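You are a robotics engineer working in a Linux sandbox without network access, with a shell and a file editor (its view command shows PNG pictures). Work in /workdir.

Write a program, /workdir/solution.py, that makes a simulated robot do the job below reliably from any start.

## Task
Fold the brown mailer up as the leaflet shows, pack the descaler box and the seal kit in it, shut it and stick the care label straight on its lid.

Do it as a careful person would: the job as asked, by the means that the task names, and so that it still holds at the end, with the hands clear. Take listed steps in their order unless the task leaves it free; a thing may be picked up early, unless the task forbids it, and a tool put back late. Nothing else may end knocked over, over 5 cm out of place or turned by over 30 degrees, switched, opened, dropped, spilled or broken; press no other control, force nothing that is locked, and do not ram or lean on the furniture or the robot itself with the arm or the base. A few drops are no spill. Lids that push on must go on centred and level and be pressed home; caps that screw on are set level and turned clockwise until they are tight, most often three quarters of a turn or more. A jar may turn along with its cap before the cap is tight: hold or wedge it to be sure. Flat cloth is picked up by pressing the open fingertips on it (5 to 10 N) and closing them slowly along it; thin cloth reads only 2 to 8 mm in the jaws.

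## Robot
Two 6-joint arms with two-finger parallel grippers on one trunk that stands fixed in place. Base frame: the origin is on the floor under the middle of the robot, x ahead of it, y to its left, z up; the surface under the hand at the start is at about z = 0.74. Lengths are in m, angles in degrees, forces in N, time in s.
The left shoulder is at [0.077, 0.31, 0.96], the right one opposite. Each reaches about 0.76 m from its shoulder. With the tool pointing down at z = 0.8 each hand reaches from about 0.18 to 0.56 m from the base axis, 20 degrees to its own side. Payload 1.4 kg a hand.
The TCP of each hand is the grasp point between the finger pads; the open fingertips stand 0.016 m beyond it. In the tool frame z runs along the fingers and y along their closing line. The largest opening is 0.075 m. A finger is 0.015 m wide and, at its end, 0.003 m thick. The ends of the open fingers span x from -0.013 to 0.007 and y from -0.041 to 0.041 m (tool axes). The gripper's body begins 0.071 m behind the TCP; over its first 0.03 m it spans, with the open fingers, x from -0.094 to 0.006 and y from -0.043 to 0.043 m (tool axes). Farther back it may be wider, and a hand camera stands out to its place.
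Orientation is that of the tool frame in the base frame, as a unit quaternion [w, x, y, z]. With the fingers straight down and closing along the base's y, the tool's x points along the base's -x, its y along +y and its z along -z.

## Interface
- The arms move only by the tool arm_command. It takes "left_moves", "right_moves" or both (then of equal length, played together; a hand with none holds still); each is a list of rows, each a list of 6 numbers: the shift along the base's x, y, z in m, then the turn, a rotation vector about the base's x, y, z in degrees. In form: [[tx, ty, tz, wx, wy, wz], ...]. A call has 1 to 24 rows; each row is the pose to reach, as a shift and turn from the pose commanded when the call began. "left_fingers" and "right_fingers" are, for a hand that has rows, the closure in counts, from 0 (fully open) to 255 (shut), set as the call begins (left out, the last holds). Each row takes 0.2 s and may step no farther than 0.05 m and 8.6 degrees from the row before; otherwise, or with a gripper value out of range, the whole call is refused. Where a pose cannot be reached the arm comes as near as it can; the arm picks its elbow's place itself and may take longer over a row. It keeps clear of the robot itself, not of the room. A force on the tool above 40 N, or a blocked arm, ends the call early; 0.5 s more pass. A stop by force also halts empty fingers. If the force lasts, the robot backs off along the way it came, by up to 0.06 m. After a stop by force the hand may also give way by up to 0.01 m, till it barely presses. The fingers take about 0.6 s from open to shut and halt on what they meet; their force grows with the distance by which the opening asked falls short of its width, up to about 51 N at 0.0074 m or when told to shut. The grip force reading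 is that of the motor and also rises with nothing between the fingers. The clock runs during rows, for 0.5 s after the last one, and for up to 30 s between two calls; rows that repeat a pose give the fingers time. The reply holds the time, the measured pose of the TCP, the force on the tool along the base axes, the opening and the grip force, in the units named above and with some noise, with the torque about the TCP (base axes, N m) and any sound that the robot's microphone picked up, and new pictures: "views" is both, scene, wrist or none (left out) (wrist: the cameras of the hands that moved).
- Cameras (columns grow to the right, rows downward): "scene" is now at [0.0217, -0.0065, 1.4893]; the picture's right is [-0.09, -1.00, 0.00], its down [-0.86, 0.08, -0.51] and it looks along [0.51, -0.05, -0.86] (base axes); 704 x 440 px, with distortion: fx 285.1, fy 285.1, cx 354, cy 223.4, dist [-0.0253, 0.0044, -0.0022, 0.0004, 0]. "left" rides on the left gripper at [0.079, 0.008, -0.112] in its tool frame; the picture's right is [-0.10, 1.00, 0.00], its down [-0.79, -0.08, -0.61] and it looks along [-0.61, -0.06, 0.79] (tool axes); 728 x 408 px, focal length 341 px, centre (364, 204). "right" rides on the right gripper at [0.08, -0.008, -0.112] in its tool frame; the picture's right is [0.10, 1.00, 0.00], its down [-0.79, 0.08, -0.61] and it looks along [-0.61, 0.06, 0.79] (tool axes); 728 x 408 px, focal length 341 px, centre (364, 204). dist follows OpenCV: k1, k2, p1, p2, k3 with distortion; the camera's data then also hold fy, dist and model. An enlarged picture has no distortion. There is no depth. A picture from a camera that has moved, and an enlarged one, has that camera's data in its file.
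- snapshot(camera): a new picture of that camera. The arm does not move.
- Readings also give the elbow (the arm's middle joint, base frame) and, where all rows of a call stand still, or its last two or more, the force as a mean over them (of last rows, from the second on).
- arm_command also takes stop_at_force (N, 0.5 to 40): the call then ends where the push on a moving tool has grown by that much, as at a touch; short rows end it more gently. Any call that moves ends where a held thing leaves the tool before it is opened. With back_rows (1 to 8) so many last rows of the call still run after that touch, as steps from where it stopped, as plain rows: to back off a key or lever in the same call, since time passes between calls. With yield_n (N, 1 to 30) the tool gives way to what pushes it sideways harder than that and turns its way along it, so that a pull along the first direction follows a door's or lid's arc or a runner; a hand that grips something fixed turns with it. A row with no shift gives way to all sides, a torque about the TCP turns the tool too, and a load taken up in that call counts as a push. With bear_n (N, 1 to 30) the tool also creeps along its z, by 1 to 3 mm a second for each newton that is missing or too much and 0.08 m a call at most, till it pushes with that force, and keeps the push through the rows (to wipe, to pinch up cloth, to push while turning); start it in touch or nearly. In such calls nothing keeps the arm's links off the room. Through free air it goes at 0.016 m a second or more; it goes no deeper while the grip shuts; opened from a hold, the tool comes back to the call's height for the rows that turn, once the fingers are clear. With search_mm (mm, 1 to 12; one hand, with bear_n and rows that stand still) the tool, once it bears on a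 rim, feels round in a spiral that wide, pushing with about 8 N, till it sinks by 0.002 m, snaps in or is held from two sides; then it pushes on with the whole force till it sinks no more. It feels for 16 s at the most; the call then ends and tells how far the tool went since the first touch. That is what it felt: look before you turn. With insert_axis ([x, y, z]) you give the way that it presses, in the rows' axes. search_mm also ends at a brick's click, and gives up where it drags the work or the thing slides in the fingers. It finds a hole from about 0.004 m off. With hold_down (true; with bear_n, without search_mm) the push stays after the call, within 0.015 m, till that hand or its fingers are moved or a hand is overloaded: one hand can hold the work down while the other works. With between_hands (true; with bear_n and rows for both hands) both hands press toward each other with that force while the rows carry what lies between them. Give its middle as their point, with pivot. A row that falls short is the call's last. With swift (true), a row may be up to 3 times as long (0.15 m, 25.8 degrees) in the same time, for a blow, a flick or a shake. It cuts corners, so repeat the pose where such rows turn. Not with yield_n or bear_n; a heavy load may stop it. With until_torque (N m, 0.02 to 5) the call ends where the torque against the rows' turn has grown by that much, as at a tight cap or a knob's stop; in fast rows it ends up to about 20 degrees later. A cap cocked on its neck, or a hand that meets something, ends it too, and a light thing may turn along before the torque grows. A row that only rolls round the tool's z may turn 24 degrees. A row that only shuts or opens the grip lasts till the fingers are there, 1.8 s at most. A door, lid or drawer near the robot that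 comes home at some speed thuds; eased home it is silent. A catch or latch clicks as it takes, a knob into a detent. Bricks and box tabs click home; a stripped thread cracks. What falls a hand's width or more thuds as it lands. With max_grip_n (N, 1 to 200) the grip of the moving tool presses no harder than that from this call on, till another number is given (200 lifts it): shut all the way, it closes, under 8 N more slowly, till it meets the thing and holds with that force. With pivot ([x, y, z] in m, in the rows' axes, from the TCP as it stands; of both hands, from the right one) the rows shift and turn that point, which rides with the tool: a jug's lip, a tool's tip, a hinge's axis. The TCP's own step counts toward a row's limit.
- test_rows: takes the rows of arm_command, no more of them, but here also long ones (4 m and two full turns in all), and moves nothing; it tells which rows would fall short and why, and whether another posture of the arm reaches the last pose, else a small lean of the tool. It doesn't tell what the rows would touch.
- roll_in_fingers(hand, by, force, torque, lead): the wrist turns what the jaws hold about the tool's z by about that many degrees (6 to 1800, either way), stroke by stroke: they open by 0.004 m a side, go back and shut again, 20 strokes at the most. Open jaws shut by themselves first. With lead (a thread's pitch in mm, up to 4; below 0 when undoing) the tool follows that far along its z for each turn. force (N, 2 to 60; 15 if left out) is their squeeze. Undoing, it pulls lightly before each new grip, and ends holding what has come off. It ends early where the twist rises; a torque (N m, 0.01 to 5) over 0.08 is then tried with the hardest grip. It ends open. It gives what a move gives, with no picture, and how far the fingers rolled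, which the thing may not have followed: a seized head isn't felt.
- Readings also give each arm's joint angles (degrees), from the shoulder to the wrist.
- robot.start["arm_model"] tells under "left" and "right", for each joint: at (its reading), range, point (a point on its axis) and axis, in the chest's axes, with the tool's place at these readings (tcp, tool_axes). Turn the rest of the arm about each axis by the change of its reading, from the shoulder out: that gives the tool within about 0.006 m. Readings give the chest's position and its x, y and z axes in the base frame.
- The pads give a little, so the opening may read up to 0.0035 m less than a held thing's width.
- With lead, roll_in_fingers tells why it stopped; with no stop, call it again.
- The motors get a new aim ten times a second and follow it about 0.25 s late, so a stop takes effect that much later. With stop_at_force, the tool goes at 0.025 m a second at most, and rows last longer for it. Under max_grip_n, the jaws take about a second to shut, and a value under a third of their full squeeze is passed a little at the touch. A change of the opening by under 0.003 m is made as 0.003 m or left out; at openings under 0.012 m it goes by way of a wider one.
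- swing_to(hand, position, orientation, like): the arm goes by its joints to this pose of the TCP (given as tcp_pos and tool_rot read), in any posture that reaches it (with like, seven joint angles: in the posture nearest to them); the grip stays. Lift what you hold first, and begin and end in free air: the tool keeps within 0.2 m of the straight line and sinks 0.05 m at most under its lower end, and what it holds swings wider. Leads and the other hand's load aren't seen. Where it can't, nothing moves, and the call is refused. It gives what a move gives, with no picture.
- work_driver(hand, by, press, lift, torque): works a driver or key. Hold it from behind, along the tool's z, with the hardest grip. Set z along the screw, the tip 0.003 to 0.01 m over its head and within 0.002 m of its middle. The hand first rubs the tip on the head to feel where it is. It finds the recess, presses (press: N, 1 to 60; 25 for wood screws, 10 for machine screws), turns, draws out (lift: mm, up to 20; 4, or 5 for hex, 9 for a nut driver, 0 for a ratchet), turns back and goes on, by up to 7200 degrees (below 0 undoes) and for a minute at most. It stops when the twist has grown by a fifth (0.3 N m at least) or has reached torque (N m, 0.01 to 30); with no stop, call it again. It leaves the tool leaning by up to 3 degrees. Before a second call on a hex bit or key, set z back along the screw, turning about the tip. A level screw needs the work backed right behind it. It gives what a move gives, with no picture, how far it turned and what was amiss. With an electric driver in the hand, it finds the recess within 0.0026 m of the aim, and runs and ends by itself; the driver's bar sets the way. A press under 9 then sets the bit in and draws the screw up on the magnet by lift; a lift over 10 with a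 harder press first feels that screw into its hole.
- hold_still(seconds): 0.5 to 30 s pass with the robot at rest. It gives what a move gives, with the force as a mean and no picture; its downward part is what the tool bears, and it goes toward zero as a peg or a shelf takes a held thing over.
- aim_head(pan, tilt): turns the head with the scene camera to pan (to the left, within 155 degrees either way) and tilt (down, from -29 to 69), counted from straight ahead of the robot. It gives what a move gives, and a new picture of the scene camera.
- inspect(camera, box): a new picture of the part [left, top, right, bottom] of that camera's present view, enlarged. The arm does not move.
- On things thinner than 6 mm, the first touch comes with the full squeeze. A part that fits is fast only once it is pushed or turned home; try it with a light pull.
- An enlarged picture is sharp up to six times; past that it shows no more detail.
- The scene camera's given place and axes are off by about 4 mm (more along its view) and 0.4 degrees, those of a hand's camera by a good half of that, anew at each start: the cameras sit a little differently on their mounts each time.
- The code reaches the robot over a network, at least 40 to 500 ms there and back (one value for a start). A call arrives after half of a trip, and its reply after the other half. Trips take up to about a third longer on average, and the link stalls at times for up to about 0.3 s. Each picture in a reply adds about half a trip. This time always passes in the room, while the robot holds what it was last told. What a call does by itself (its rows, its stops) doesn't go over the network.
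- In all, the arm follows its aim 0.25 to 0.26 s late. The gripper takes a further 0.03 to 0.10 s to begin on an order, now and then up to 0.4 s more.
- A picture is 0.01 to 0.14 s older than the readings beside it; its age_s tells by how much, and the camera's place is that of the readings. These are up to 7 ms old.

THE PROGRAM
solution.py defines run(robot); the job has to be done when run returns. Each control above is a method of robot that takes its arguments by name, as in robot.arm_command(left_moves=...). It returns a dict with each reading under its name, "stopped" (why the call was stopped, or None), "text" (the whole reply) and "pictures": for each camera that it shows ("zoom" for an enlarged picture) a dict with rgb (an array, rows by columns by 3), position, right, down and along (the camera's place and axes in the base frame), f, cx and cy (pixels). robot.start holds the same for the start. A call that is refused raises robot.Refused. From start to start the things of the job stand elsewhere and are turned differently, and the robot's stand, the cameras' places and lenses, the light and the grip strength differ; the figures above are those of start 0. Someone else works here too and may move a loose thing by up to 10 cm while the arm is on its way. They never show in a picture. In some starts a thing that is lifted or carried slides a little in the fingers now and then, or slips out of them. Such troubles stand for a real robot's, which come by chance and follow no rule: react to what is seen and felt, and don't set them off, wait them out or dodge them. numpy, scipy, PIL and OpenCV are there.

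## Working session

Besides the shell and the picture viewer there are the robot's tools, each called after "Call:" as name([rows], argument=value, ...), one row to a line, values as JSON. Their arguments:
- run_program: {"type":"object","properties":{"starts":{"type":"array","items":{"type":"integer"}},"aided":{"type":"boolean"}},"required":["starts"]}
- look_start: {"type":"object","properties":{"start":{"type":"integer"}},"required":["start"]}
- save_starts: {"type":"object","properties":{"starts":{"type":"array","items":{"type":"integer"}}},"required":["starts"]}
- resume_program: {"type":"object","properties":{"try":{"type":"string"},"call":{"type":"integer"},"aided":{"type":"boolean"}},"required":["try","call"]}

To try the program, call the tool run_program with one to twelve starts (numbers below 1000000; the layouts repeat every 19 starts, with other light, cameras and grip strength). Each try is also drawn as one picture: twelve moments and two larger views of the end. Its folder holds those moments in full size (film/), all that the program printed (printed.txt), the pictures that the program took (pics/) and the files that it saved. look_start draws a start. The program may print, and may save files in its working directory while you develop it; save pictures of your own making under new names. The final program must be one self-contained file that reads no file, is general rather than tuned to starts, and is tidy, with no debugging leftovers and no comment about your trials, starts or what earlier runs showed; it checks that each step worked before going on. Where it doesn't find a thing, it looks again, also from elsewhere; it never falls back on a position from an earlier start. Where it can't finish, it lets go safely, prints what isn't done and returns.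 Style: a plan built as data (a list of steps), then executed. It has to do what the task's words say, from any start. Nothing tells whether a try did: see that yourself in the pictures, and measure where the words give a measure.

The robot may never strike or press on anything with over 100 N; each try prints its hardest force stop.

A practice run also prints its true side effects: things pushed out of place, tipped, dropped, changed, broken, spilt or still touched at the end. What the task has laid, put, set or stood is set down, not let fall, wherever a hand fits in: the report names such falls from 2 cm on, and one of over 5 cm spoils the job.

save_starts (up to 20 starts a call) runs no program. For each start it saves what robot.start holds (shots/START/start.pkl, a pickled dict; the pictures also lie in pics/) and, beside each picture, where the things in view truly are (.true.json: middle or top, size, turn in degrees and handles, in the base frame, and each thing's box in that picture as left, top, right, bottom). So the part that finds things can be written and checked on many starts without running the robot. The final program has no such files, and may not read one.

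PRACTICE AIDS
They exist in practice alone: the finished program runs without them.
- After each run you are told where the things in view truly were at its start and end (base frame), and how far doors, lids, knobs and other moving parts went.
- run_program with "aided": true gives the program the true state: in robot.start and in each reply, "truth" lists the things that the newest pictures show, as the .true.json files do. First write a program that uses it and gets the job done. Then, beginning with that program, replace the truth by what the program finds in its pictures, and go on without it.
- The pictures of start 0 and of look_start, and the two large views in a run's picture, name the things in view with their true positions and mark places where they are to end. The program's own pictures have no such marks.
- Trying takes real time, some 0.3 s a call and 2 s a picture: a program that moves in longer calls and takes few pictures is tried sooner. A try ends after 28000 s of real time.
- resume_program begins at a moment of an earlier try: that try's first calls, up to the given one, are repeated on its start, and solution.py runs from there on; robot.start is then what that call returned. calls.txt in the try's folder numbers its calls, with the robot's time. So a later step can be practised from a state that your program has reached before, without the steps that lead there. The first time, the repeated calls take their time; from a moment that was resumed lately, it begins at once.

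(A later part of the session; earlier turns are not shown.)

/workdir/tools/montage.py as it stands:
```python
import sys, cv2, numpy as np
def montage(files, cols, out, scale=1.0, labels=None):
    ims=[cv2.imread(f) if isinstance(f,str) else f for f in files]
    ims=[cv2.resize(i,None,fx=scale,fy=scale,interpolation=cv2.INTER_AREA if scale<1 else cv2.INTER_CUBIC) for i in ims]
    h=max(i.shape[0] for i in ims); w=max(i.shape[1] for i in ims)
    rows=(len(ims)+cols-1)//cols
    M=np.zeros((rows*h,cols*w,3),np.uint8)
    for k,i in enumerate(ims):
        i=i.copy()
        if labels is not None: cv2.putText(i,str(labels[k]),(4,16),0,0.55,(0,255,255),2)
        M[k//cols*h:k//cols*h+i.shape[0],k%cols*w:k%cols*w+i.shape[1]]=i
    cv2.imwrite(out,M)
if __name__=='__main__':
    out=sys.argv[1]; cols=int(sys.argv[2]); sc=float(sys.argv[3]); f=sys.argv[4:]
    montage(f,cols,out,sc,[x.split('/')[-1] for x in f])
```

View /workdir/runs/023_start14/film.png

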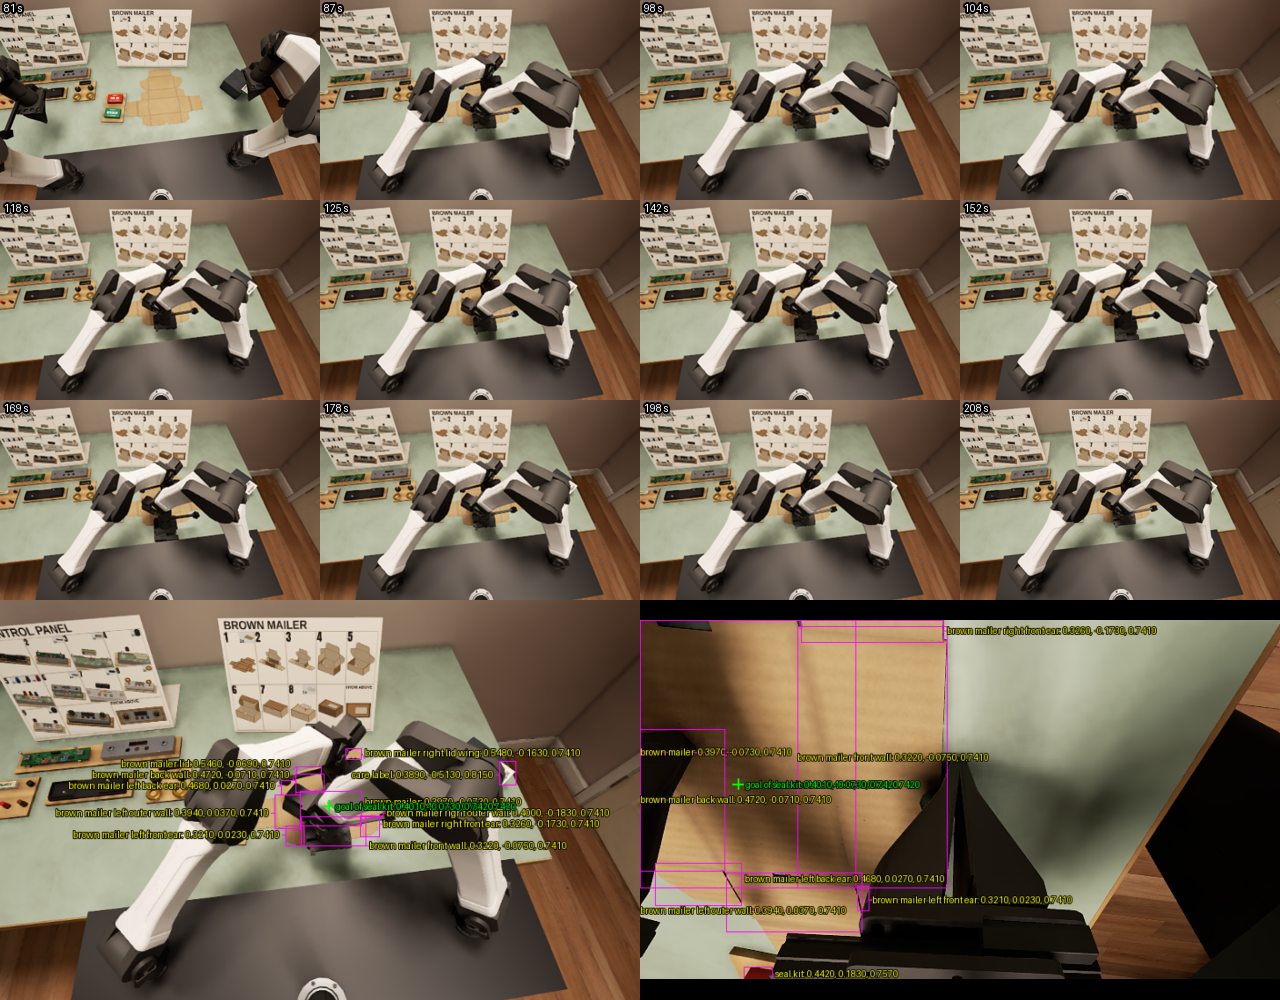

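```bash
cd /workdir; ls; ls runs | tail -5; wc -l lib/*.py exp/*.py
```

```text
__pycache__
b.sh
exp
last.sh
lib
pics
runs
scratch
shots
solution.py
start0
tools
019_start14
020_start14
021_start14
022_start14
023_start14
   73 lib/x0.py
   57 lib/x1.py
  181 lib/x2.py
   14 lib/x3.py
   27 exp/e1.py
   18 exp/e10.py
   14 exp/e11.py
   26 exp/e2.py
   13 exp/e3.py
   16 exp/e4.py
   27 exp/e5.py
   22 exp/e6.py
   14 exp/e7.py
   34 exp/e8.py
   14 exp/e9.py
  550 total
```

```bash
cd /workdir; cat lib/x0.py lib/x1.py
```

```text
import numpy as np, pickle, json, time, cv2
from scipy.spatial.transform import Rotation as Rot
np.set_printoptions(precision=4,suppress=True,linewidth=200)
def q2R(q): return Rot.from_quat([q[1],q[2],q[3],q[0]]).as_matrix()
def R2q(R):
    x,y,z,w=Rot.from_matrix(R).as_quat(); return [float(w),float(x),float(y),float(z)]
def rv(v): return Rot.from_rotvec(np.radians(v)).as_matrix()
def rvec(R): return np.degrees(Rot.from_matrix(R).as_rotvec())
def Rx(a): return rv([a,0,0])
def Ry(a): return rv([0,a,0])
def Rz(a): return rv([0,0,a])
DOWN=np.diag([-1.,1,-1])
A=np.array
class X:
    def __init__(s,robot):
        s.r=robot; s.last=robot.start; s.log=[('start',{},s.strip(robot.start))]; s.n=0
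        s.cmd={h:s.read(h) for h in('left','right')}
        s.truth={}; s.upd(robot.start)
    def strip(s,r):
        d={k:v for k,v in r.items() if k!='pictures'}
        d['pictures']={c:{k:v for k,v in p.items() if k!='rgb'} for c,p in r.get('pictures',{}).items()}
        return d
    def upd(s,r):
        for t in r.get('truth') or []: s.truth[t['name']]=t
    def call(s,name,**k):
        r=getattr(s.r,name)(**k); s.n+=1
        if 'left_tcp_pos' in r: s.last=r
        s.upd(r); d=s.strip(r); d['cmd']={h:(s.cmd[h][0].copy(),s.cmd[h][1].copy()) for h in s.cmd}
        s.log.append((name,k,d)); return r
    def save(s): pickle.dump(s.log,open('log.pkl','wb'))
    def read(s,h): return A(s.last[h+'_tcp_pos'],float),q2R(s.last[h+'_tool_rot'])
    def path(s,h,wps,step=0.03,deg=6):
        p,R=s.cmd[h]; out=[]
        for (p1,R1) in wps:
            p1=A(p1,float); w=rvec(R1@R.T)
            n=int(max(1,np.ceil(np.linalg.norm(p1-p)/step-1e-6),np.ceil(np.linalg.norm(w)/deg-1e-6)))
            out+=[(p+(p1-p)*k/n,rv(w*k/n)@R) for k in range(1,n+1)]; p,R=p1,R1
        return out
    def go(s,left=None,right=None,lf=None,rf=None,step=0.03,deg=6,views=None,hold=0,**kw):
        P={h:s.path(h,w,step,deg) for h,w in(('left',left),('right',right)) if w is not None}
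        for h,f in(('left',lf),('right',rf)):
            if f is not None and h not in P: P[h]=[s.cmd[h]]
        n=max(len(v) for v in P.values())+hold
        for h in P: P[h]+=[P[h][-1]]*(n-len(P[h]))
        for i in range(0,n,24):
            k=dict(kw)
            for h in P:
                p0,R0=s.cmd[h]
                k[h+'_moves']=[[float(x) for x in list(p-p0)+list(rvec(R@R0.T))] for p,R in P[h][i:i+24]]
                s.cmd[h]=P[h][i:i+24][-1]
            if lf is not None:k['left_fingers']=int(lf)
            if rf is not None:k['right_fingers']=int(rf)
            if views and i+24>=n:k['views']=views
            r=s.call('arm_command',**k)
            extra=[l for l in r['text'].split('\n') if not l.split(':')[0] in KNOWN]
            if r['stopped'] or extra: print('  !!',s.n,r['stopped'],extra)
            if r['stopped']:
                for h in P: s.cmd[h]=s.read(h)
                break
        return r
    def show(s,h,tag=''):
        p,R=s.read(h); pc,Rc=s.cmd[h]; r=s.last
        print(f'#{s.n} t={r["t"]} {tag} {h[0]} p',p,'err',np.round((p-pc)*1e3,1),np.round(rvec(R@Rc.T),1),'F',r[h+'_wrist_force'],'w',r[h+'_grip_width'],'q',r[h+'_joint angles'])
KNOWN={'t','chest position','chest axes','head pan, tilt'}|{h+k for h in('left','right') for k in('_tcp_pos','_tool_rot','_wrist_force','_torque','_grip_width','_grasp_force','_joint angles','_elbow','_mean force'," joints allow a turn about the tool's z of")}
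def proj(c,P):
    d=np.atleast_2d(P)-c['position']; z=d@c['along']; x=d@c['right']/z; y=d@c['down']/z
    if 'dist' in c:
        k1,k2,p1,p2,k3=c['dist']; r2=x*x+y*y; g=1+k1*r2+k2*r2*r2+k3*r2**3
        x,y=x*g+2*p1*x*y+p2*(r2+2*x*x),y*g+p1*(r2+2*y*y)+2*p2*x*y
    return np.stack([c['cx']+c['f']*x,c['cy']+c.get('fy',c['f'])*y],-1)
def boxof(c,P,m=5):
    u=proj(c,P); H,W=c['rgb'].shape[:2]
    return [int(max(0,u[:,0].min()-m)),int(max(0,u[:,1].min()-m)),int(min(W,u[:,0].max()+m)),int(min(H,u[:,1].max()+m))]
def mirror(P): return [(-a,b) for a,b in P]
EAR=[(78.4,47.8),(115.5,47.8),(119.8,52),(119.8,86.8),(95,101.4),(78.4,102.4)]
WING=[(72.8,106),(80,106.9),(89,110),(97.5,115.5),(106,123),(114,132.5),(122.5,144),(122.5,171.5),(72.8,189)]
TUCK=[(68.7,194),(68.7,225),(67,233.5),(62.3,240.6),(55,245.3),(46.7,247)]
NOTCH=[(10.3,-103.8),(9,-98.7),(5.2,-95),(0,-93.6),(-5.2,-95),(-9,-98.7),(-10.3,-103.8)]
# name: parent, pivot, axis, polygon
PAN={'base':(None,(0,0),(1,0),[(-80.6,-46),(80.6,-46),(80.6,46),(-80.6,46)]),
 'front':('base',(0,-46),(-1,0),[(-78.4,-46),(78.4,-46),(78.4,-103.8)]+NOTCH+[(-78.4,-103.8)]),
 'back':('base',(0,46),(1,0),[(-78.4,46),(78.4,46),(78.4,103.8),(-78.4,103.8)]),
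 'lid':('back',(0,103.8),(1,0),[(-72.8,103.8),(72.8,103.8),(72.8,194),(-72.8,194)]),
 'tuck':('lid',(0,194),(1,0),TUCK+mirror(TUCK)[::-1])}
for sd,sg in(('R',1),('L',-1)):
    m=lambda P:[(sg*a,b) for a,b in P]
    PAN['fe'+sd]=('front',(sg*78.4,0),(0,-sg),m([(a,-b) for a,b in EAR]))
    PAN['be'+sd]=('back',(sg*78.4,0),(0,-sg),m(EAR))
    PAN['wing'+sd]=('lid',(sg*72.8,0),(0,-sg),m(WING))
    PAN['out'+sd]=('base',(sg*80.6,0),(0,-sg),m([(80.6,-46.8),(138.7,-46.8),(138.7,46.8),(80.6,46.8)]))
    PAN['top'+sd]=('out'+sd,(sg*138.7,0),(0,-sg),m([(138.7,-43.7),(143.7,-43.5),(143.7,43.5),(138.7,43.7)]))
    PAN['in'+sd]=('top'+sd,(sg*143.7,0),(0,-sg),m([(143.7,-43.5),(199.6,-41),(199.6,41),(143.7,43.5)]))
TNAME={'front':'front wall','back':'back wall','lid':'lid','tuck':'tuck flap'}
for sd,w in(('R','right'),('L','left')):
    TNAME.update({'fe'+sd:w+' front ear','be'+sd:w+' back ear','wing'+sd:w+' lid wing','out'+sd:w+' outer wall','top'+sd:w+' wall top','in'+sd:w+' inner wall'})
def frames(ang):
    F={}
    for n,(par,pv,ax,_) in PAN.items():
        if par is None: F[n]=(np.eye(3),np.zeros(3)); continue
        R=rv(A([ax[0],ax[1],0.])*ang.get(n,0)); p=A([pv[0],pv[1],0])*1e-3; Rp,tp=F[par]
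        F[n]=(Rp@R,Rp@(p-R@p)+tp)
    return F
def polys(ang):
    F=frames(ang); return {n:A([(a,b,0) for a,b in PAN[n][3]])*1e-3@F[n][0].T+F[n][1] for n in PAN}
def flat_outline():
    H=NOTCH[3::-1]+[(78.4,-103.8)]+[(a,-b) for a,b in EAR[:0:-1]]+[(115.5,-46.8),(138.7,-46.8),(138.7,-43.7),(199.6,-41),(199.6,41),(138.7,43.7),(138.7,46.8),(115.5,46.8)]+EAR[1:]+WING[1:]+[(72.8,194)]+TUCK
    return A([(a,b,0.7) for a,b in H+mirror(H)[:0:-1]])*1e-3
class Kin:
    def __init__(s,m,chest):
        ix=[0,1,3,4,5,6]; s.ix=ix
        s.q0=A(m['at'])[ix]; s.pt=A(m['point'])[ix]+chest; ax=A(m['axis'],float)[ix]; s.ax=ax/np.linalg.norm(ax,axis=1)[:,None]
        s.lim=A(m['range'])[ix]; s.tcp=A(m['tcp'])+chest; U,_,V=np.linalg.svd(A(m['tool_axes']).T); s.R0=U@V
    def fk(s,q,full=False):
        R=np.eye(3); t=np.zeros(3); P=[]; W=[]
        Rs=Rot.from_rotvec(s.ax*np.radians(q-s.q0)[:,None]).as_matrix()
        for i in range(6):
            P.append(R@s.pt[i]+t); W.append(R@s.ax[i])
            t=t+R@(s.pt[i]-Rs[i]@s.pt[i]); R=R@Rs[i]
        p=R@s.tcp+t
        return (p,R@s.R0,A(P),A(W)) if full else (p,R@s.R0)
    def jac(s,q):
        p,R,P,W=s.fk(q,True); return np.vstack([np.cross(W,p-P).T,W.T])
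    def ik(s,p,R,q=None,n=60):
        q=s.q0.copy() if q is None else A(q,float)
        for _ in range(n):
            p1,R1,P,W=s.fk(q,True); e=np.r_[p-p1,0.2*np.radians(rvec(R@R1.T))]
            if np.linalg.norm(e)<1e-5: break
            J=np.vstack([np.cross(W,p1-P).T,0.2*W.T]); d=np.degrees(J.T@np.linalg.solve(J@J.T+1e-4*np.eye(6),e))
            q=np.clip(q+d*min(1,20/np.abs(d).max()),s.lim[:,0],s.lim[:,1])
        return q,np.linalg.norm(e)
```

```bash
cd /workdir; cat lib/x2.py lib/x3.py; cat b.sh last.sh
```

```text
from scipy.optimize import least_squares
from scipy.ndimage import map_coordinates
ZT=0.74
def cardness(rgb):
    f=cv2.GaussianBlur(rgb.astype(np.float32),(0,0),0.7)+8
    return np.log(f[...,0]/f[...,1])*0.6+np.log(f[...,0]/f[...,2])*0.4, f.mean(2)
def samples(P,step=0.003):
    S=[];T=[]
    for a,b in zip(P,np.roll(P,-1,0)):
        L=np.linalg.norm(b-a)
        if L<0.006: continue
        n=max(1,int(L/step))
        for k in range(n): S.append(a+(b-a)*(k+.5)/n); T.append((b-a)/L)
    return A(S),A(T)
def movecam(c,x):
    d=dict(c); R=rv(x[3:6]); d['position']=c['position']+x[:3]*1e-3
    for k in('right','down','along'): d[k]=R@c[k]
    return d
def fitflat(c,view,x,prior,ranges):
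    """view(x)->(camera, origin, rotation)"""
    S0,T0=samples(flat_outline()); N0=np.cross(T0,[0,0,1]); x0=x.copy()
    cn,br=cardness(c['rgb'])
    def pr(x,P):
        d,o,Rm=view(x); return proj(d,P@Rm.T+o)
    for rg in ranges:
        u=pr(x,S0); t=pr(x,S0+T0*1e-3)-u; t/=np.linalg.norm(t,axis=1)[:,None]; n=np.c_[t[:,1],-t[:,0]]
        n*=np.sign(((pr(x,S0+N0*1e-3)-u)*n).sum(1))[:,None]
        k=np.arange(-rg-3,rg+3.1,0.5); Q=u[:,None]+n[:,None]*k[None,:,None]-0.5
        v=map_coordinates(cn,[Q[...,1],Q[...,0]],order=1,cval=np.nan); b=map_coordinates(br,[Q[...,1],Q[...,0]],order=1,cval=np.nan)
        g=v[:,:-8]-v[:,8:]; g[(np.minimum(b[:,:-8],b[:,8:])<70)|~np.isfinite(g)]=0
        d,o,Rm=view(x)
        i=g.argmax(1); gm=g.max(1); ok=(gm>0.12)&((S0@Rm.T+o-d['position'])@d['along']>0.02)
        wg=np.clip(g-0.6*gm[:,None],0,None)*(np.abs(np.arange(g.shape[1])[None]-i[:,None])<8); off=(wg*k[4:-4]).sum(1)/(wg.sum(1)+1e-9)
        tg=u+n*off[:,None]
        if ok.sum()<30: return None
        f=lambda x:np.r_[((pr(x,S0[ok])-tg[ok])*n[ok]).sum(1),(x-x0)/prior]
        r=least_squares(f,x,loss='cauchy',f_scale=max(0.5,rg/6)); x=r.x
    res=r.fun[:-len(x)]
    return x,int((np.abs(res)<1).sum()),r.jac.T@r.jac
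KP=A([80,80,80,20,10,10.])
BAND=A([.14,.4,.24,.33,.22,.18])
class Arm:
    PRIOR=A([.7,.7,.7,2,2,2.5]+[6,6,4,.6,.6,.6]+[2,2,2,.22,.22,.22]+[.06,.08,.35])
    def __init__(s,h,start):
        s.h=h; s.K=Kin(start['arm_model'][h],A(start['chest position'])); s.th=np.zeros(len(s.PRIOR)); s.obs=[]
        s.q=s.K.q0.copy(); s.dir=np.zeros(6); s.bias=np.zeros(6); s.goal=None
    def grav(s,q):
        p,R,P,W=s.K.fk(q,True)
        com=A([(P[1]+P[2])/2,(P[2]+P[3])/2,(P[3]+P[4])/2,P[5],P[5]+R[:,2]*0.05]); m=A([1.47,.98,.47,.4,.6])
        return A([np.cross(com[j-1:]-P[j],[0,0,-9.81])@W[j]@m[j-1:] for j in(1,2,3)])
    def fk(s,q,th=None,g=None):
        th=s.th if th is None else th; q=q+th[:6]; q[1:4]+=th[18:21]*(s.grav(q) if g is None else g)
        p,R=s.K.fk(q); B=rv(th[9:12]); o=s.K.pt[1]
        return o+th[6:9]*1e-3+B@(p-o),B@R
    def jq(s,r):
        return s.K.ik(A(r[s.h+'_tcp_pos']),q2R(r[s.h+'_tool_rot']),A(r[s.h+'_joint angles'])[s.K.ix],n=3)[0]
    def pose(s,r): return s.fk(s.jq(r))
    def ik(s,p,R,q):
        for _ in range(3):
            pn,Rn=s.K.fk(q); pt,Rt=s.fk(q)
            q,e=s.K.ik(pn+p-pt,R@Rt.T@Rn,q)
        return q,e
    def camera(s,c,r,th=None,q=None,g=None):
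        th=s.th if th is None else th; q=s.jq(r) if q is None else q
        p0,R0=A(r[s.h+'_tcp_pos']),s.K.fk(q)[1]; p,R=s.fk(q,th,g); d=dict(c)
        d['position']=p+R@(R0.T@(c['position']-p0)+th[12:15]*1e-3); M=R@rv(th[15:18])@R0.T
        for k in('right','down','along'): d[k]=M@c[k]
        return d
    def see(s,r,o,Rm):
        c=r['pictures'][s.h]; c0=s.camera(c,r)
        fit=fitflat(c,lambda x:(movecam(c0,x),o,Rm),np.zeros(6),A([20,20,20,4,4,4.]),(40,25,12,6,4,3) if len(s.obs)<3 else (15,8,4,3))
        if fit is None or fit[1]<140: print('  cal: bad view'); return None
        x,n,I=fit; d=movecam(c0,x); del d['rgb']
        lever=(s.pose(r)[0]-d['position'])*1e3*np.pi/180; G=np.eye(6); G[:3,3:]=-np.cross(np.eye(3),lever).T
        C=np.linalg.inv(I)*1.0+G@np.diag(A([.5,.5,.4,.12,.12,.12])**2)@G.T
        q=s.jq(r)
        s.obs.append(({k:v for k,v in c.items() if k!='rgb'},{s.h+'_tcp_pos':r[s.h+'_tcp_pos']},q,s.grav(q),d,np.linalg.inv(np.linalg.cholesky(C))))
        s.solve(); return (x[:3]+np.cross(x[3:],lever)).round(1),x[3:].round(2),n
    def solve(s):
        ax=lambda c:A([c['right'],c['down'],c['along']]).T
        def f(th):
            out=[(th-s.MEAN)/s.PRIOR]
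            for c,r,q,g,d,W in s.obs:
                e=s.camera(c,r,th,q,g); M=ax(e)@ax(d).T
                out.append(W@np.r_[(e['position']-d['position'])*1e3,np.degrees(A([M[2,1]-M[1,2],M[0,2]-M[2,0],M[1,0]-M[0,1]])/2)])
            return np.concatenate(out)
        s.th=least_squares(f,s.th,loss='soft_l1',f_scale=2,max_nfev=6).x
    MEAN=A([0]*18+[.05,.08,.35])
TIP=A([0.0005,0,0.016])
class W(X):
    def __init__(s,robot):
        X.__init__(s,robot); s.arm={h:Arm(h,robot.start) for h in('left','right')}; s.scx=np.zeros(6); s.o=None
        for h,a in s.arm.items(): a.goal=a.pose(s.last)
    def dump(s,name='state'):
        pickle.dump({k:v for k,v in s.__dict__.items() if k not in('r','last','log','arm')}|{'arm':{h:{k:v for k,v in a.__dict__.items() if k!='K'}|{'Kd':a.K.__dict__} for h,a in s.arm.items()}},open(f'{name}_{s.n}.pkl','wb'))
    @classmethod
    def load(cls,robot,f):
        s=cls.__new__(cls); d=pickle.load(open('/workdir/runs/'+f,'rb')); arms=d.pop('arm'); s.__dict__.update(d); s.r=robot; s.last=robot.start; s.log=[('start',{},s.strip(robot.start))]; s.arm={}
        for h,v in arms.items():
            a=Arm.__new__(Arm); a.K=Kin.__new__(Kin); a.K.__dict__.update(v.pop('Kd')); a.__dict__.update(v); s.arm[h]=a
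        return s
    def tip(s,h):
        p,R=s.arm[h].pose(s.last); return p+R@s.pt(h),R
    def pt(s,h): return getattr(s.arm[h],'pt',TIP)
    def use(s,h,y=0,x=0,z=0): s.arm[h].pt=TIP+A([x,y,z])*1e-3
    def B(s,u,v,z): return s.o*[1,1,0]+s.Rm@A([u,v,z])*1e-3+[0,0,ZT]
    def toB(s,p): return (p-s.o*[1,1,0]-[0,0,ZT])@s.Rm*1e3
    def plan(s,h,wps,step,deg):
        a=s.arm[h]; TIP=s.pt(h); p,R=a.goal; p=p+R@TIP; F=getattr(a,'F',np.zeros(3)); out=[]
        for wp in wps:
            p1=A(wp[0],float); R1=R if wp[1] is None else wp[1]; w=rvec(R1@R.T); F1=s.Rm@A(wp[2],float) if len(wp)>2 else np.zeros(3)
            n=int(max(1,np.ceil(np.linalg.norm(p1-p)/step-1e-6),np.ceil(np.linalg.norm(w)/deg-1e-6),np.ceil(np.linalg.norm(F1-F)/2)))
            out+=[(p+(p1-p)*k/n,rv(w*k/n)@R,F+(F1-F)*k/n) for k in range(1,n+1)]; p,R,F=p1,R1,F1
        return [(p-R@TIP,R,F) for p,R,F in out]
    def mv(s,left=None,right=None,lf=None,rf=None,step=0.025,deg=5,views=None,hold=0,**kw):
        P={h:s.plan(h,w,step,deg) for h,w in(('left',left),('right',right)) if w is not None}
        C={}
        for h,path in P.items():
            a=s.arm[h]; C[h]=[]
            for p,R,F in path:
                q,e=a.ik(p,R,a.q)
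                if e>2e-3: print('  IK fail',h,s.toB(p).round(),q.round(),round(e,4))
                a.dir=np.clip(a.dir+(q-a.q)/0.15,-1,1); a.q=q
                push=np.degrees(a.K.jac(q).T@np.r_[F,np.cross(R@s.pt(h),F)]/KP)
                C[h].append(a.K.fk(np.clip(q+a.dir*BAND+a.bias+push,a.K.lim[:,0]+.1,a.K.lim[:,1]-.1)))
            a.goal=path[-1][:2]; a.F=path[-1][2]
        r=s.go(left=C.get('left'),right=C.get('right'),lf=lf,rf=rf,step=0.049,deg=8.5,views=views,hold=hold,**kw)
        if r['stopped']:
            for h in P: s.arm[h].goal=s.arm[h].pose(s.last); s.arm[h].q=s.arm[h].jq(s.last)
        return r
    def rep(s,tag='',hs=('left','right')):
        out=f'#{s.n} {tag}'
        for h in hs:
            p,R=s.tip(h); g,Rg=s.arm[h].goal
            out+=f' | {h[0]} {np.round(s.toB(p),1)} e{np.round((p-g-Rg@s.pt(h))@s.Rm*1e3,1)} F{np.round(A(s.last[h+"_wrist_force"])@s.Rm,1)} w{s.last[h+"_grip_width"]*1e3:.1f}'
        print(out)
    def zoom(s,P=None,m=5):
        if P is None: P=[s.B(u,v,z) for u in(-200,200) for v in(-105,250) for z in(0,)]+[s.B(0,50,200)]
        s.truth={}
        r=s.call('inspect',camera='scene',box=boxof(s.sc,P,m)); return movecam(r['pictures']['zoom'],s.scx)
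    def angs(s,pr=True):
        a={n:s.truth['brown mailer '+t]['now'] for n,t in TNAME.items() if 'brown mailer '+t in s.truth}; m=s.truth.get('brown mailer',{})
        if pr: print('    ang',' '.join(f'{k}={v:.0f}' for k,v in a.items() if abs(v)>0.6),'| at',m.get('centre'),m.get('yaw'),m.get('tilt'))
        return a
    def locate(s,first=False):
        c=s.zoom([s.B(u,v,0) for u in(-205,205) for v in(-110,110)]+[s.B(u,250,0) for u in(-125,125)],m=10); o,Rm=s.o,s.Rm
        view=lambda x:(movecam(c,x[3:]),o+[x[0]*1e-3,x[1]*1e-3,0],Rz(x[2])@Rm)
        k=1 if first else 1e-3
        x,n,I=fitflat(c,view,np.zeros(9),A([50,50,10]+list(k*A([3,3,4,.3,.3,.3]))),(30,15,8,4,3))
        _,s.o,s.Rm=view(x)
        if first: s.scx=x[3:]
        print('locate',s.o,np.degrees(np.arctan2(s.Rm[1,0],s.Rm[0,0])).round(2),n,x[3:].round(2))
PARK={'left':([0.27,0.40,0.93],DOWN),'right':([0.27,-0.40,0.93],DOWN)}
def tool(yaw,tx=0,ty=0): return rv([tx,ty,0])@Rz(yaw)@DOWN
def calibrate(x):
    m=x.truth['brown mailer']; c=A(m['centre']); x.o=c*[1,1,0]+[0,0,0.7408]; x.Rm=Rz(m['yaw'])
    x.mv(left=[PARK['left']],right=[PARK['right']])
    r=x.call('aim_head',pan=float(np.degrees(np.arctan2(c[1],c[0])))/2,tilt=62); x.sc=r['pictures']['scene']
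    x.locate(True); mid=x.B(0,45,0)
    for h,sg in(('right',1),('left',-1)):
        for yaw,tx,ty,d in[(0,15,-10,.12),(-30,30,0,.09),(20,0,-25,.08),(60,35,5,.10),(100,10,-25,.09),(130,25,10,.1),(80,-15,0,.09),(30,-10,15,.1)]:
            R=tool(sg*yaw,sg*tx,ty); al=R@A([-.35,0,.94]); cam=mid-al*(d+.12)/-al[2]; p=cam-R@A([.08,0,-.128])
            q,e=x.arm[h].ik(p-R@TIP,R,x.arm[h].q)
            if e>1e-4 or p[2]<0.78: print('skip',h,yaw,p); continue
            r=x.mv(**{h:[(p,R)]},views='wrist',deg=7,step=.035,hold=1); print(h,yaw,x.arm[h].see(r,x.o,x.Rm),end=''); x.rep(hs=[h])
        print(x.arm[h].th.round(2))
        x.mv(**{h:[(x.tip(h)[0]*[1,1,0]+[0,0,.88],None),PARK[h]]})

c_=lambda a:np.cos(np.radians(a)); s_=lambda a:np.sin(np.radians(a))
def pr(x,tag,keys=None,hs=('left','right')):
    a=x.angs(0); m=x.truth.get('brown mailer',{}); out=f'#{x.n} {tag}'
    for h in hs: out+=f' {h[0]}{x.toB(x.tip(h)[0]).round(0).astype(int)}F{(A(x.last[h+"_wrist_force"])@x.Rm).round(0).astype(int)}'
    out+=' '+' '.join(f'{k}={v:.0f}' for k,v in a.items() if (abs(v)>0.9 if keys is None else k in keys))
    if m: out+=f' @{x.toB(A(m["centre"])).round(0).astype(int)} {(m["yaw"]-np.degrees(np.arctan2(x.Rm[1,0],x.Rm[0,0]))+180)%360-180:.0f} t{m["tilt"]}'
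    print(out); return a
def retruth(x):
    m=x.truth['brown mailer']; x.o=A(m['centre'])*[1,1,0]+[0,0,.7408]; x.Rm=Rz(m['yaw'])
def run(robot):
    x=W.load(robot,STATE) if STATE else W(robot); t0=time.time()
    try: main(x)
    finally: x.save(); x.dump(); print('end call',x.n,'real',round(time.time()-t0))
Z=A([0,0,1.])
class Flap:
    def __init__(s,x,h,O,e,L,yaw):
        s.x=x; s.h=h; s.O=A([*O,.75]); s.e=A([*e,0.]); s.L=L; s.yaw=yaw; s.lean=0
    def R(s,t,lean=0): return s.x.Rm@rv(t*np.cross(Z,s.e))@rv(lean*s.e)@Rz(90+s.yaw)@DOWN
    def at(s,d,z,t=0,F=0,Fz=0,lean=0): return (s.x.B(*(s.O*[1,1,0]+s.e*d+Z*z)),s.R(t,lean),-F*s.e-Fz*Z)
    def arc(s,th,r,n,t=0,F=0,lean=0): return s.at(r*c_(th)+n*s_(th),.75+r*s_(th)-n*c_(th),t,F,0,lean)
    def mv(s,w,**k): return s.x.mv(**{s.h:w},**k)
    def bite1(s,rise=6.5):
        e=s.L+3
        s.mv([s.at(e+8,15),s.at(e+5,4),s.at(e+4,0,0,0,1)],step=.005,hold=1)
        s.mv([s.at(e,0,0,4,1),s.at(e,0,0,4,1),s.at(e,0,0,4),s.at(e,rise,0,4)],step=.001,hold=1)
    def release(s,z):
        s.mv([s.at(s.L+8,z)],step=.005)
#!/bin/bash
cat "$@" > /workdir/solution.py; python3 -m py_compile /workdir/solution.py
#!/bin/bash
cd /workdir; R=$(ls -d runs/* | tail -1); echo $R; cut -c1-${W:-220} $R/printed.txt | head -${N:-200}
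python3 tools/montage.py scratch/a.png ${C:-3} ${S:-0.8} $(ls $R/pics/*.png | grep -v '/000_' | grep "${G:-png}" | tail -${T:-12})
```

View /workdir/start0/pics/000_scene.png

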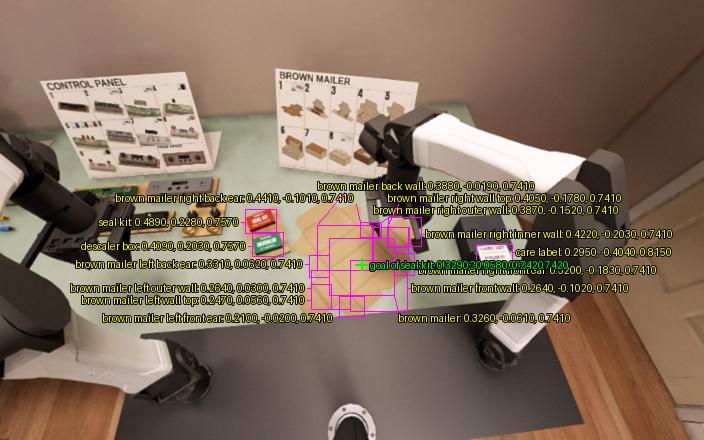

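```bash
cd /workdir; cat shots/0/pics/000_scene.true.json | head -c 7000; ls scratch | head -80; cat exp/e8.py exp/e10.py
```

```text
{"time_s": 0.0, "things": [{"name": "brown mailer", "centre": [0.326, -0.061, 0.741], "size": [0.161, 0.092, 0.002], "yaw": -56.0, "tilt": 0, "foot_top_z": [0.74, 0.742], "box": [329, 238, 394, 295]}, {"name": "descaler box", "centre": [0.409, 0.203, 0.757], "size": [0.078, 0.048, 0.018], "yaw": -75.0, "tilt": 0, "foot_top_z": [0.748, 0.766], "box": [252, 232, 283, 256]}, {"name": "brown mailer inside", "top": [0.329, -0.058, 0.742], "size": [0.122, 0.066], "yaw": -56.0}, {"name": "seal kit", "centre": [0.489, 0.228, 0.757], "size": [0.078, 0.048, 0.018], "yaw": -70.0, "tilt": 0, "foot_top_z": [0.748, 0.766], "box": [245, 209, 276, 233]}, {"name": "care label", "centre": [0.295, -0.404, 0.815], "size": [0.08, 0.046, 0.0], "yaw": -91.0, "tilt": 0, "foot_top_z": [0.815, 0.816], "box": [476, 244, 512, 263]}, {"name": "brown mailer front wall", "centre": [0.264, -0.102, 0.741], "moves": "turns", "axis": [-0.56, 0.83, 0.0], "pivot": [0.288, -0.086, 0.741], "now": 0.0, "shut_open": [90.0, 0.0], "box": [350, 260, 407, 311]}, {"name": "brown mailer right front ear", "centre": [0.32, -0.183, 0.741], "handles": [[0.331, -0.193, 0.741]], "moves": "turns", "axis": [-0.83, -0.56, 0.0], "pivot": [0.307, -0.168, 0.741], "now": -0.0, "shut_open": [90.0, 0.0], "box": [394, 253, 414, 275]}, {"name": "brown mailer right outer wall", "centre": [0.387, -0.152, 0.741], "moves": "turns", "axis": [-0.83, -0.56, 0.0], "pivot": [0.371, -0.128, 0.741], "now": -0.0, "shut_open": [90.0, 0.0], "box": [373, 227, 408, 260]}, {"name": "brown mailer right wall top", "centre": [0.405, -0.178, 0.741], "moves": "turns", "axis": [-0.83, -0.56, 0.0], "pivot": [0.403, -0.176, 0.741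], "now": -0.0, "shut_open": [90.0, 0.0], "box": [387, 227, 409, 247]}, {"name": "brown mailer right inner wall", "centre": [0.422, -0.203, 0.741], "handles": [[0.434, -0.22, 0.741]], "moves": "turns", "axis": [-0.83, -0.56, 0.0], "pivot": [0.406, -0.18, 0.741], "now": -0.0, "shut_open": [90.0, 0.0], "box": [388, 217, 421, 246]}, {"name": "brown mailer right back ear", "centre": [0.441, -0.101, 0.741], "handles": [[0.446, -0.115, 0.741]], "moves": "turns", "axis": [-0.83, -0.56, 0.0], "pivot": [0.432, -0.083, 0.741], "now": 0.0, "shut_open": [90.0, 0.0], "box": [360, 222, 381, 237]}, {"name": "brown mailer back wall", "centre": [0.388, -0.019, 0.741], "moves": "turns", "axis": [0.56, -0.83, 0.0], "pivot": [0.364, -0.035, 0.741], "now": -0.0, "shut_open": [90.0, 0.0], "box": [317, 225, 372, 270]}, {"name": "brown mailer left front ear", "centre": [0.21, -0.02, 0.741], "handles": [[0.205, -0.006, 0.741]], "moves": "turns", "axis": [0.83, 0.56, 0.0], "pivot": [0.219, -0.038, 0.741], "now": -0.0, "shut_open": [90.0, 0.0], "box": [339, 296, 364, 316]}, {"name": "brown mailer left outer wall", "centre": [0.264, 0.03, 0.741], "moves": "turns", "axis": [0.83, 0.56, 0.0], "pivot": [0.281, 0.006, 0.741], "now": -0.0, "shut_open": [90.0, 0.0], "box": [311, 270, 350, 309]}, {"name": "brown mailer left back ear", "centre": [0.331, 0.062, 0.741], "handles": [[0.32, 0.071, 0.741]], "moves": "turns", "axis": [0.83, 0.56, 0.0], "pivot": [0.344, 0.047, 0.741], "now": 0.0, "shut_open": [90.0, 0.0], "box": [309, 255, 329, 277]}, {"name": "brown mailer left wall top", "centre": [0.247, 0.056, 0.741], "moves": "turns", "axis": [0.83, 0.56, 0.0], "pivot": [0.248, 0.054, 0.741], "now": -0.0, "shut_open": [90.0, 0.0], "box": [311, 284, 331, 309]}]}a.png
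b.png
calib.pkl
f_0_left.png
f_0_right.png
f_10_left.png
f_10_right.png
f_11_left.png
f_11_right.png
f_12_left.png
f_12_right.png
f_13_left.png
f_13_right.png
f_14_left.png
f_14_right.png
f_15_left.png
f_15_right.png
f_16_left.png
f_16_right.png
f_17_left.png
f_17_right.png
f_18_left.png
f_18_right.png
f_1_left.png
f_1_right.png
f_2_left.png
f_2_right.png
f_3_left.png
f_3_right.png
f_4_left.png
f_4_right.png
f_5_left.png
f_5_right.png
f_6_left.png
f_6_right.png
f_7_left.png
f_7_right.png
f_8_left.png
f_8_right.png
f_9_left.png
f_9_right.png
m0.png
m1.png
t.py
def run(robot):
    x=W.load(robot,'005_start14/state_19.pkl'); B=x.B; t0=time.time()
    c=lambda a:np.cos(np.radians(a)); s=lambda a:np.sin(np.radians(a))
    try:
        RL=tool(0,-35); RR=tool(0,0)
        x.mv(left=[(B(-70,0,80),RL),(B(-70,0,10),RL),(B(-70,0,2),RL),(B(-70,0,2),RL,(0,0,-10))],right=[(B(208,22,80),RR),(B(208,22,20),RR)],lf=255,rf=255,views='wrist'); x.rep()
        x.call('snapshot',camera='right')
        def pr(tag):
            a=x.angs(0); print('   ',tag,x.last['t'],x.toB(x.tip('right')[0]).round(0),(A(x.last['right_wrist_force'])@x.Rm).round(1),[a.get(k) for k in('outR','topR','inR')],(polys(a)['inR'][1]*1e3).round(0)[::2],x.truth['brown mailer']['tilt']); return a
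        e=202.5
        x.mv(right=[(B(e+8,22,15),RR),(B(e+4,22,4),RR),(B(e+3,22,0),RR,(0,0,-1))],step=.005,hold=1)
        x.mv(right=[(B(e,22,0),RR,(-4,0,-1)),(B(e,22,0),RR,(-4,0,-1)),(B(e,22,0),RR,(-4,0,0)),(B(e,22,7),RR,(-4,0,0))],step=.001,hold=1); pr('lift')
        x.mv(right=[(B(e+5,22,7),RR),(B(e+5,22,1),RR)],step=.005); pr('down')
        RR=tool(0,20); x.mv(right=[(B(e+4,22,1.5),RR),(B(e-2,22,1.5),RR,(-4,0,0))],step=.002); pr('in')
        RR=tool(0,35); x.mv(right=[(B(e-4,22,10),RR,(-4,0,0))],step=.002); pr('lift')
        for th in(10,15,20,25,35,45):
            x.mv(right=[(B(80.6+(116-th/2)*c(th),22,(116-th/2)*s(th)-5),RR,(-max(0,(45-th)/10),0,0))],step=.004); a=pr(th)
        if a['outR']<15: return
        x.mv(right=[(B(130,10,50),RR)],step=.008); pr('in')
        x.mv(right=[(B(110,0,35),RR)],step=.008); pr('in')
        x.mv(right=[(B(130,0,25),RR),(B(200,0,25),RR)],step=.008); pr('free')
        x.call('hold_still',seconds=5); a=pr('wait')
        x.dump()
        def wp(th): return (B(80.6+40*c(th)+4*s(th),0,40*s(th)-4*c(th)),tool(0,30-max(0,th-90)*.3))
        for tg,hold in[(100,0),(100,30),(130,0),(155,0),(180,0),(180,10),(180,30),(180,0),(180,0)]:
            now=a['outR']
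            if now<10: break
            x.mv(right=[(B(200,0,max(6,40*s(now)-12)),RR),(B(95+40*c(now),0,max(6,40*s(now)-12)),RR)],step=.02)
            x.mv(right=[wp(th) for th in np.arange(tg,now,-10)[::-1]],step=.01,hold=1); pr(tg)
            if hold: x.call('hold_still',seconds=hold); pr('held')
            x.mv(right=[wp(th) for th in np.arange(tg,now-15,-10)]+[(B(200,0,15),RR)],step=.01); pr('free')
            x.call('hold_still',seconds=10); a=pr('wait')
        print(time.time()-t0)
    finally: x.save()
STATE='021_start14/state_31.pkl'
def main(x):
    B=x.B; RL=tool(0,-35); f=Flap(x,'right',(45,-46),(0,-1),57.8,90); P=lambda t:pr(x,t)
    x.mv(left=[(B(-65,25,80),RL),(B(-65,25,10),RL),(B(-65,25,3),RL),(B(-65,25,3),RL,(0,0,-12))],right=[f.at(70,90),f.at(70,20)],lf=255,rf=255,views='wrist'); P('hold')
    x.call('snapshot',camera='scene')
    f.bite1(); P('bite1'); f.release(6.5); P('rel'); print(x.angs(0).get('front'))
    e=f.L+3
    f.mv([f.at(e+4,0,0,0,1)],step=.004); P('down')
    f.mv([f.at(e,0,0,4,.5),f.at(e,0,0,4),f.at(e,3,5,4)],step=.0015); P('in')
    for th,t in[(10,15),(15,25),(20,30),(30,30),(45,30)]:
        f.mv([f.arc(th,f.L+1-th/5,4,t,4*min(1,(50-th)/20))],step=.003); P(th)
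    if x.angs(0)['front']<20: return
    for th in(60,90,120,150,170):
        f.mv([f.arc(t,42,4,30-max(0,t-90)*.3) for t in(th-15,th)],step=.008); P(th)
    x.call('hold_still',seconds=6); P('held')
    x.call('snapshot',camera='scene')
    f.mv([f.arc(t,42,4,30-max(0,t-90)*.3) for t in range(160,60,-15)]+[f.at(60,40,20),f.at(60,90,10)],step=.01); P('free')
    x.call('snapshot',camera='scene')
```

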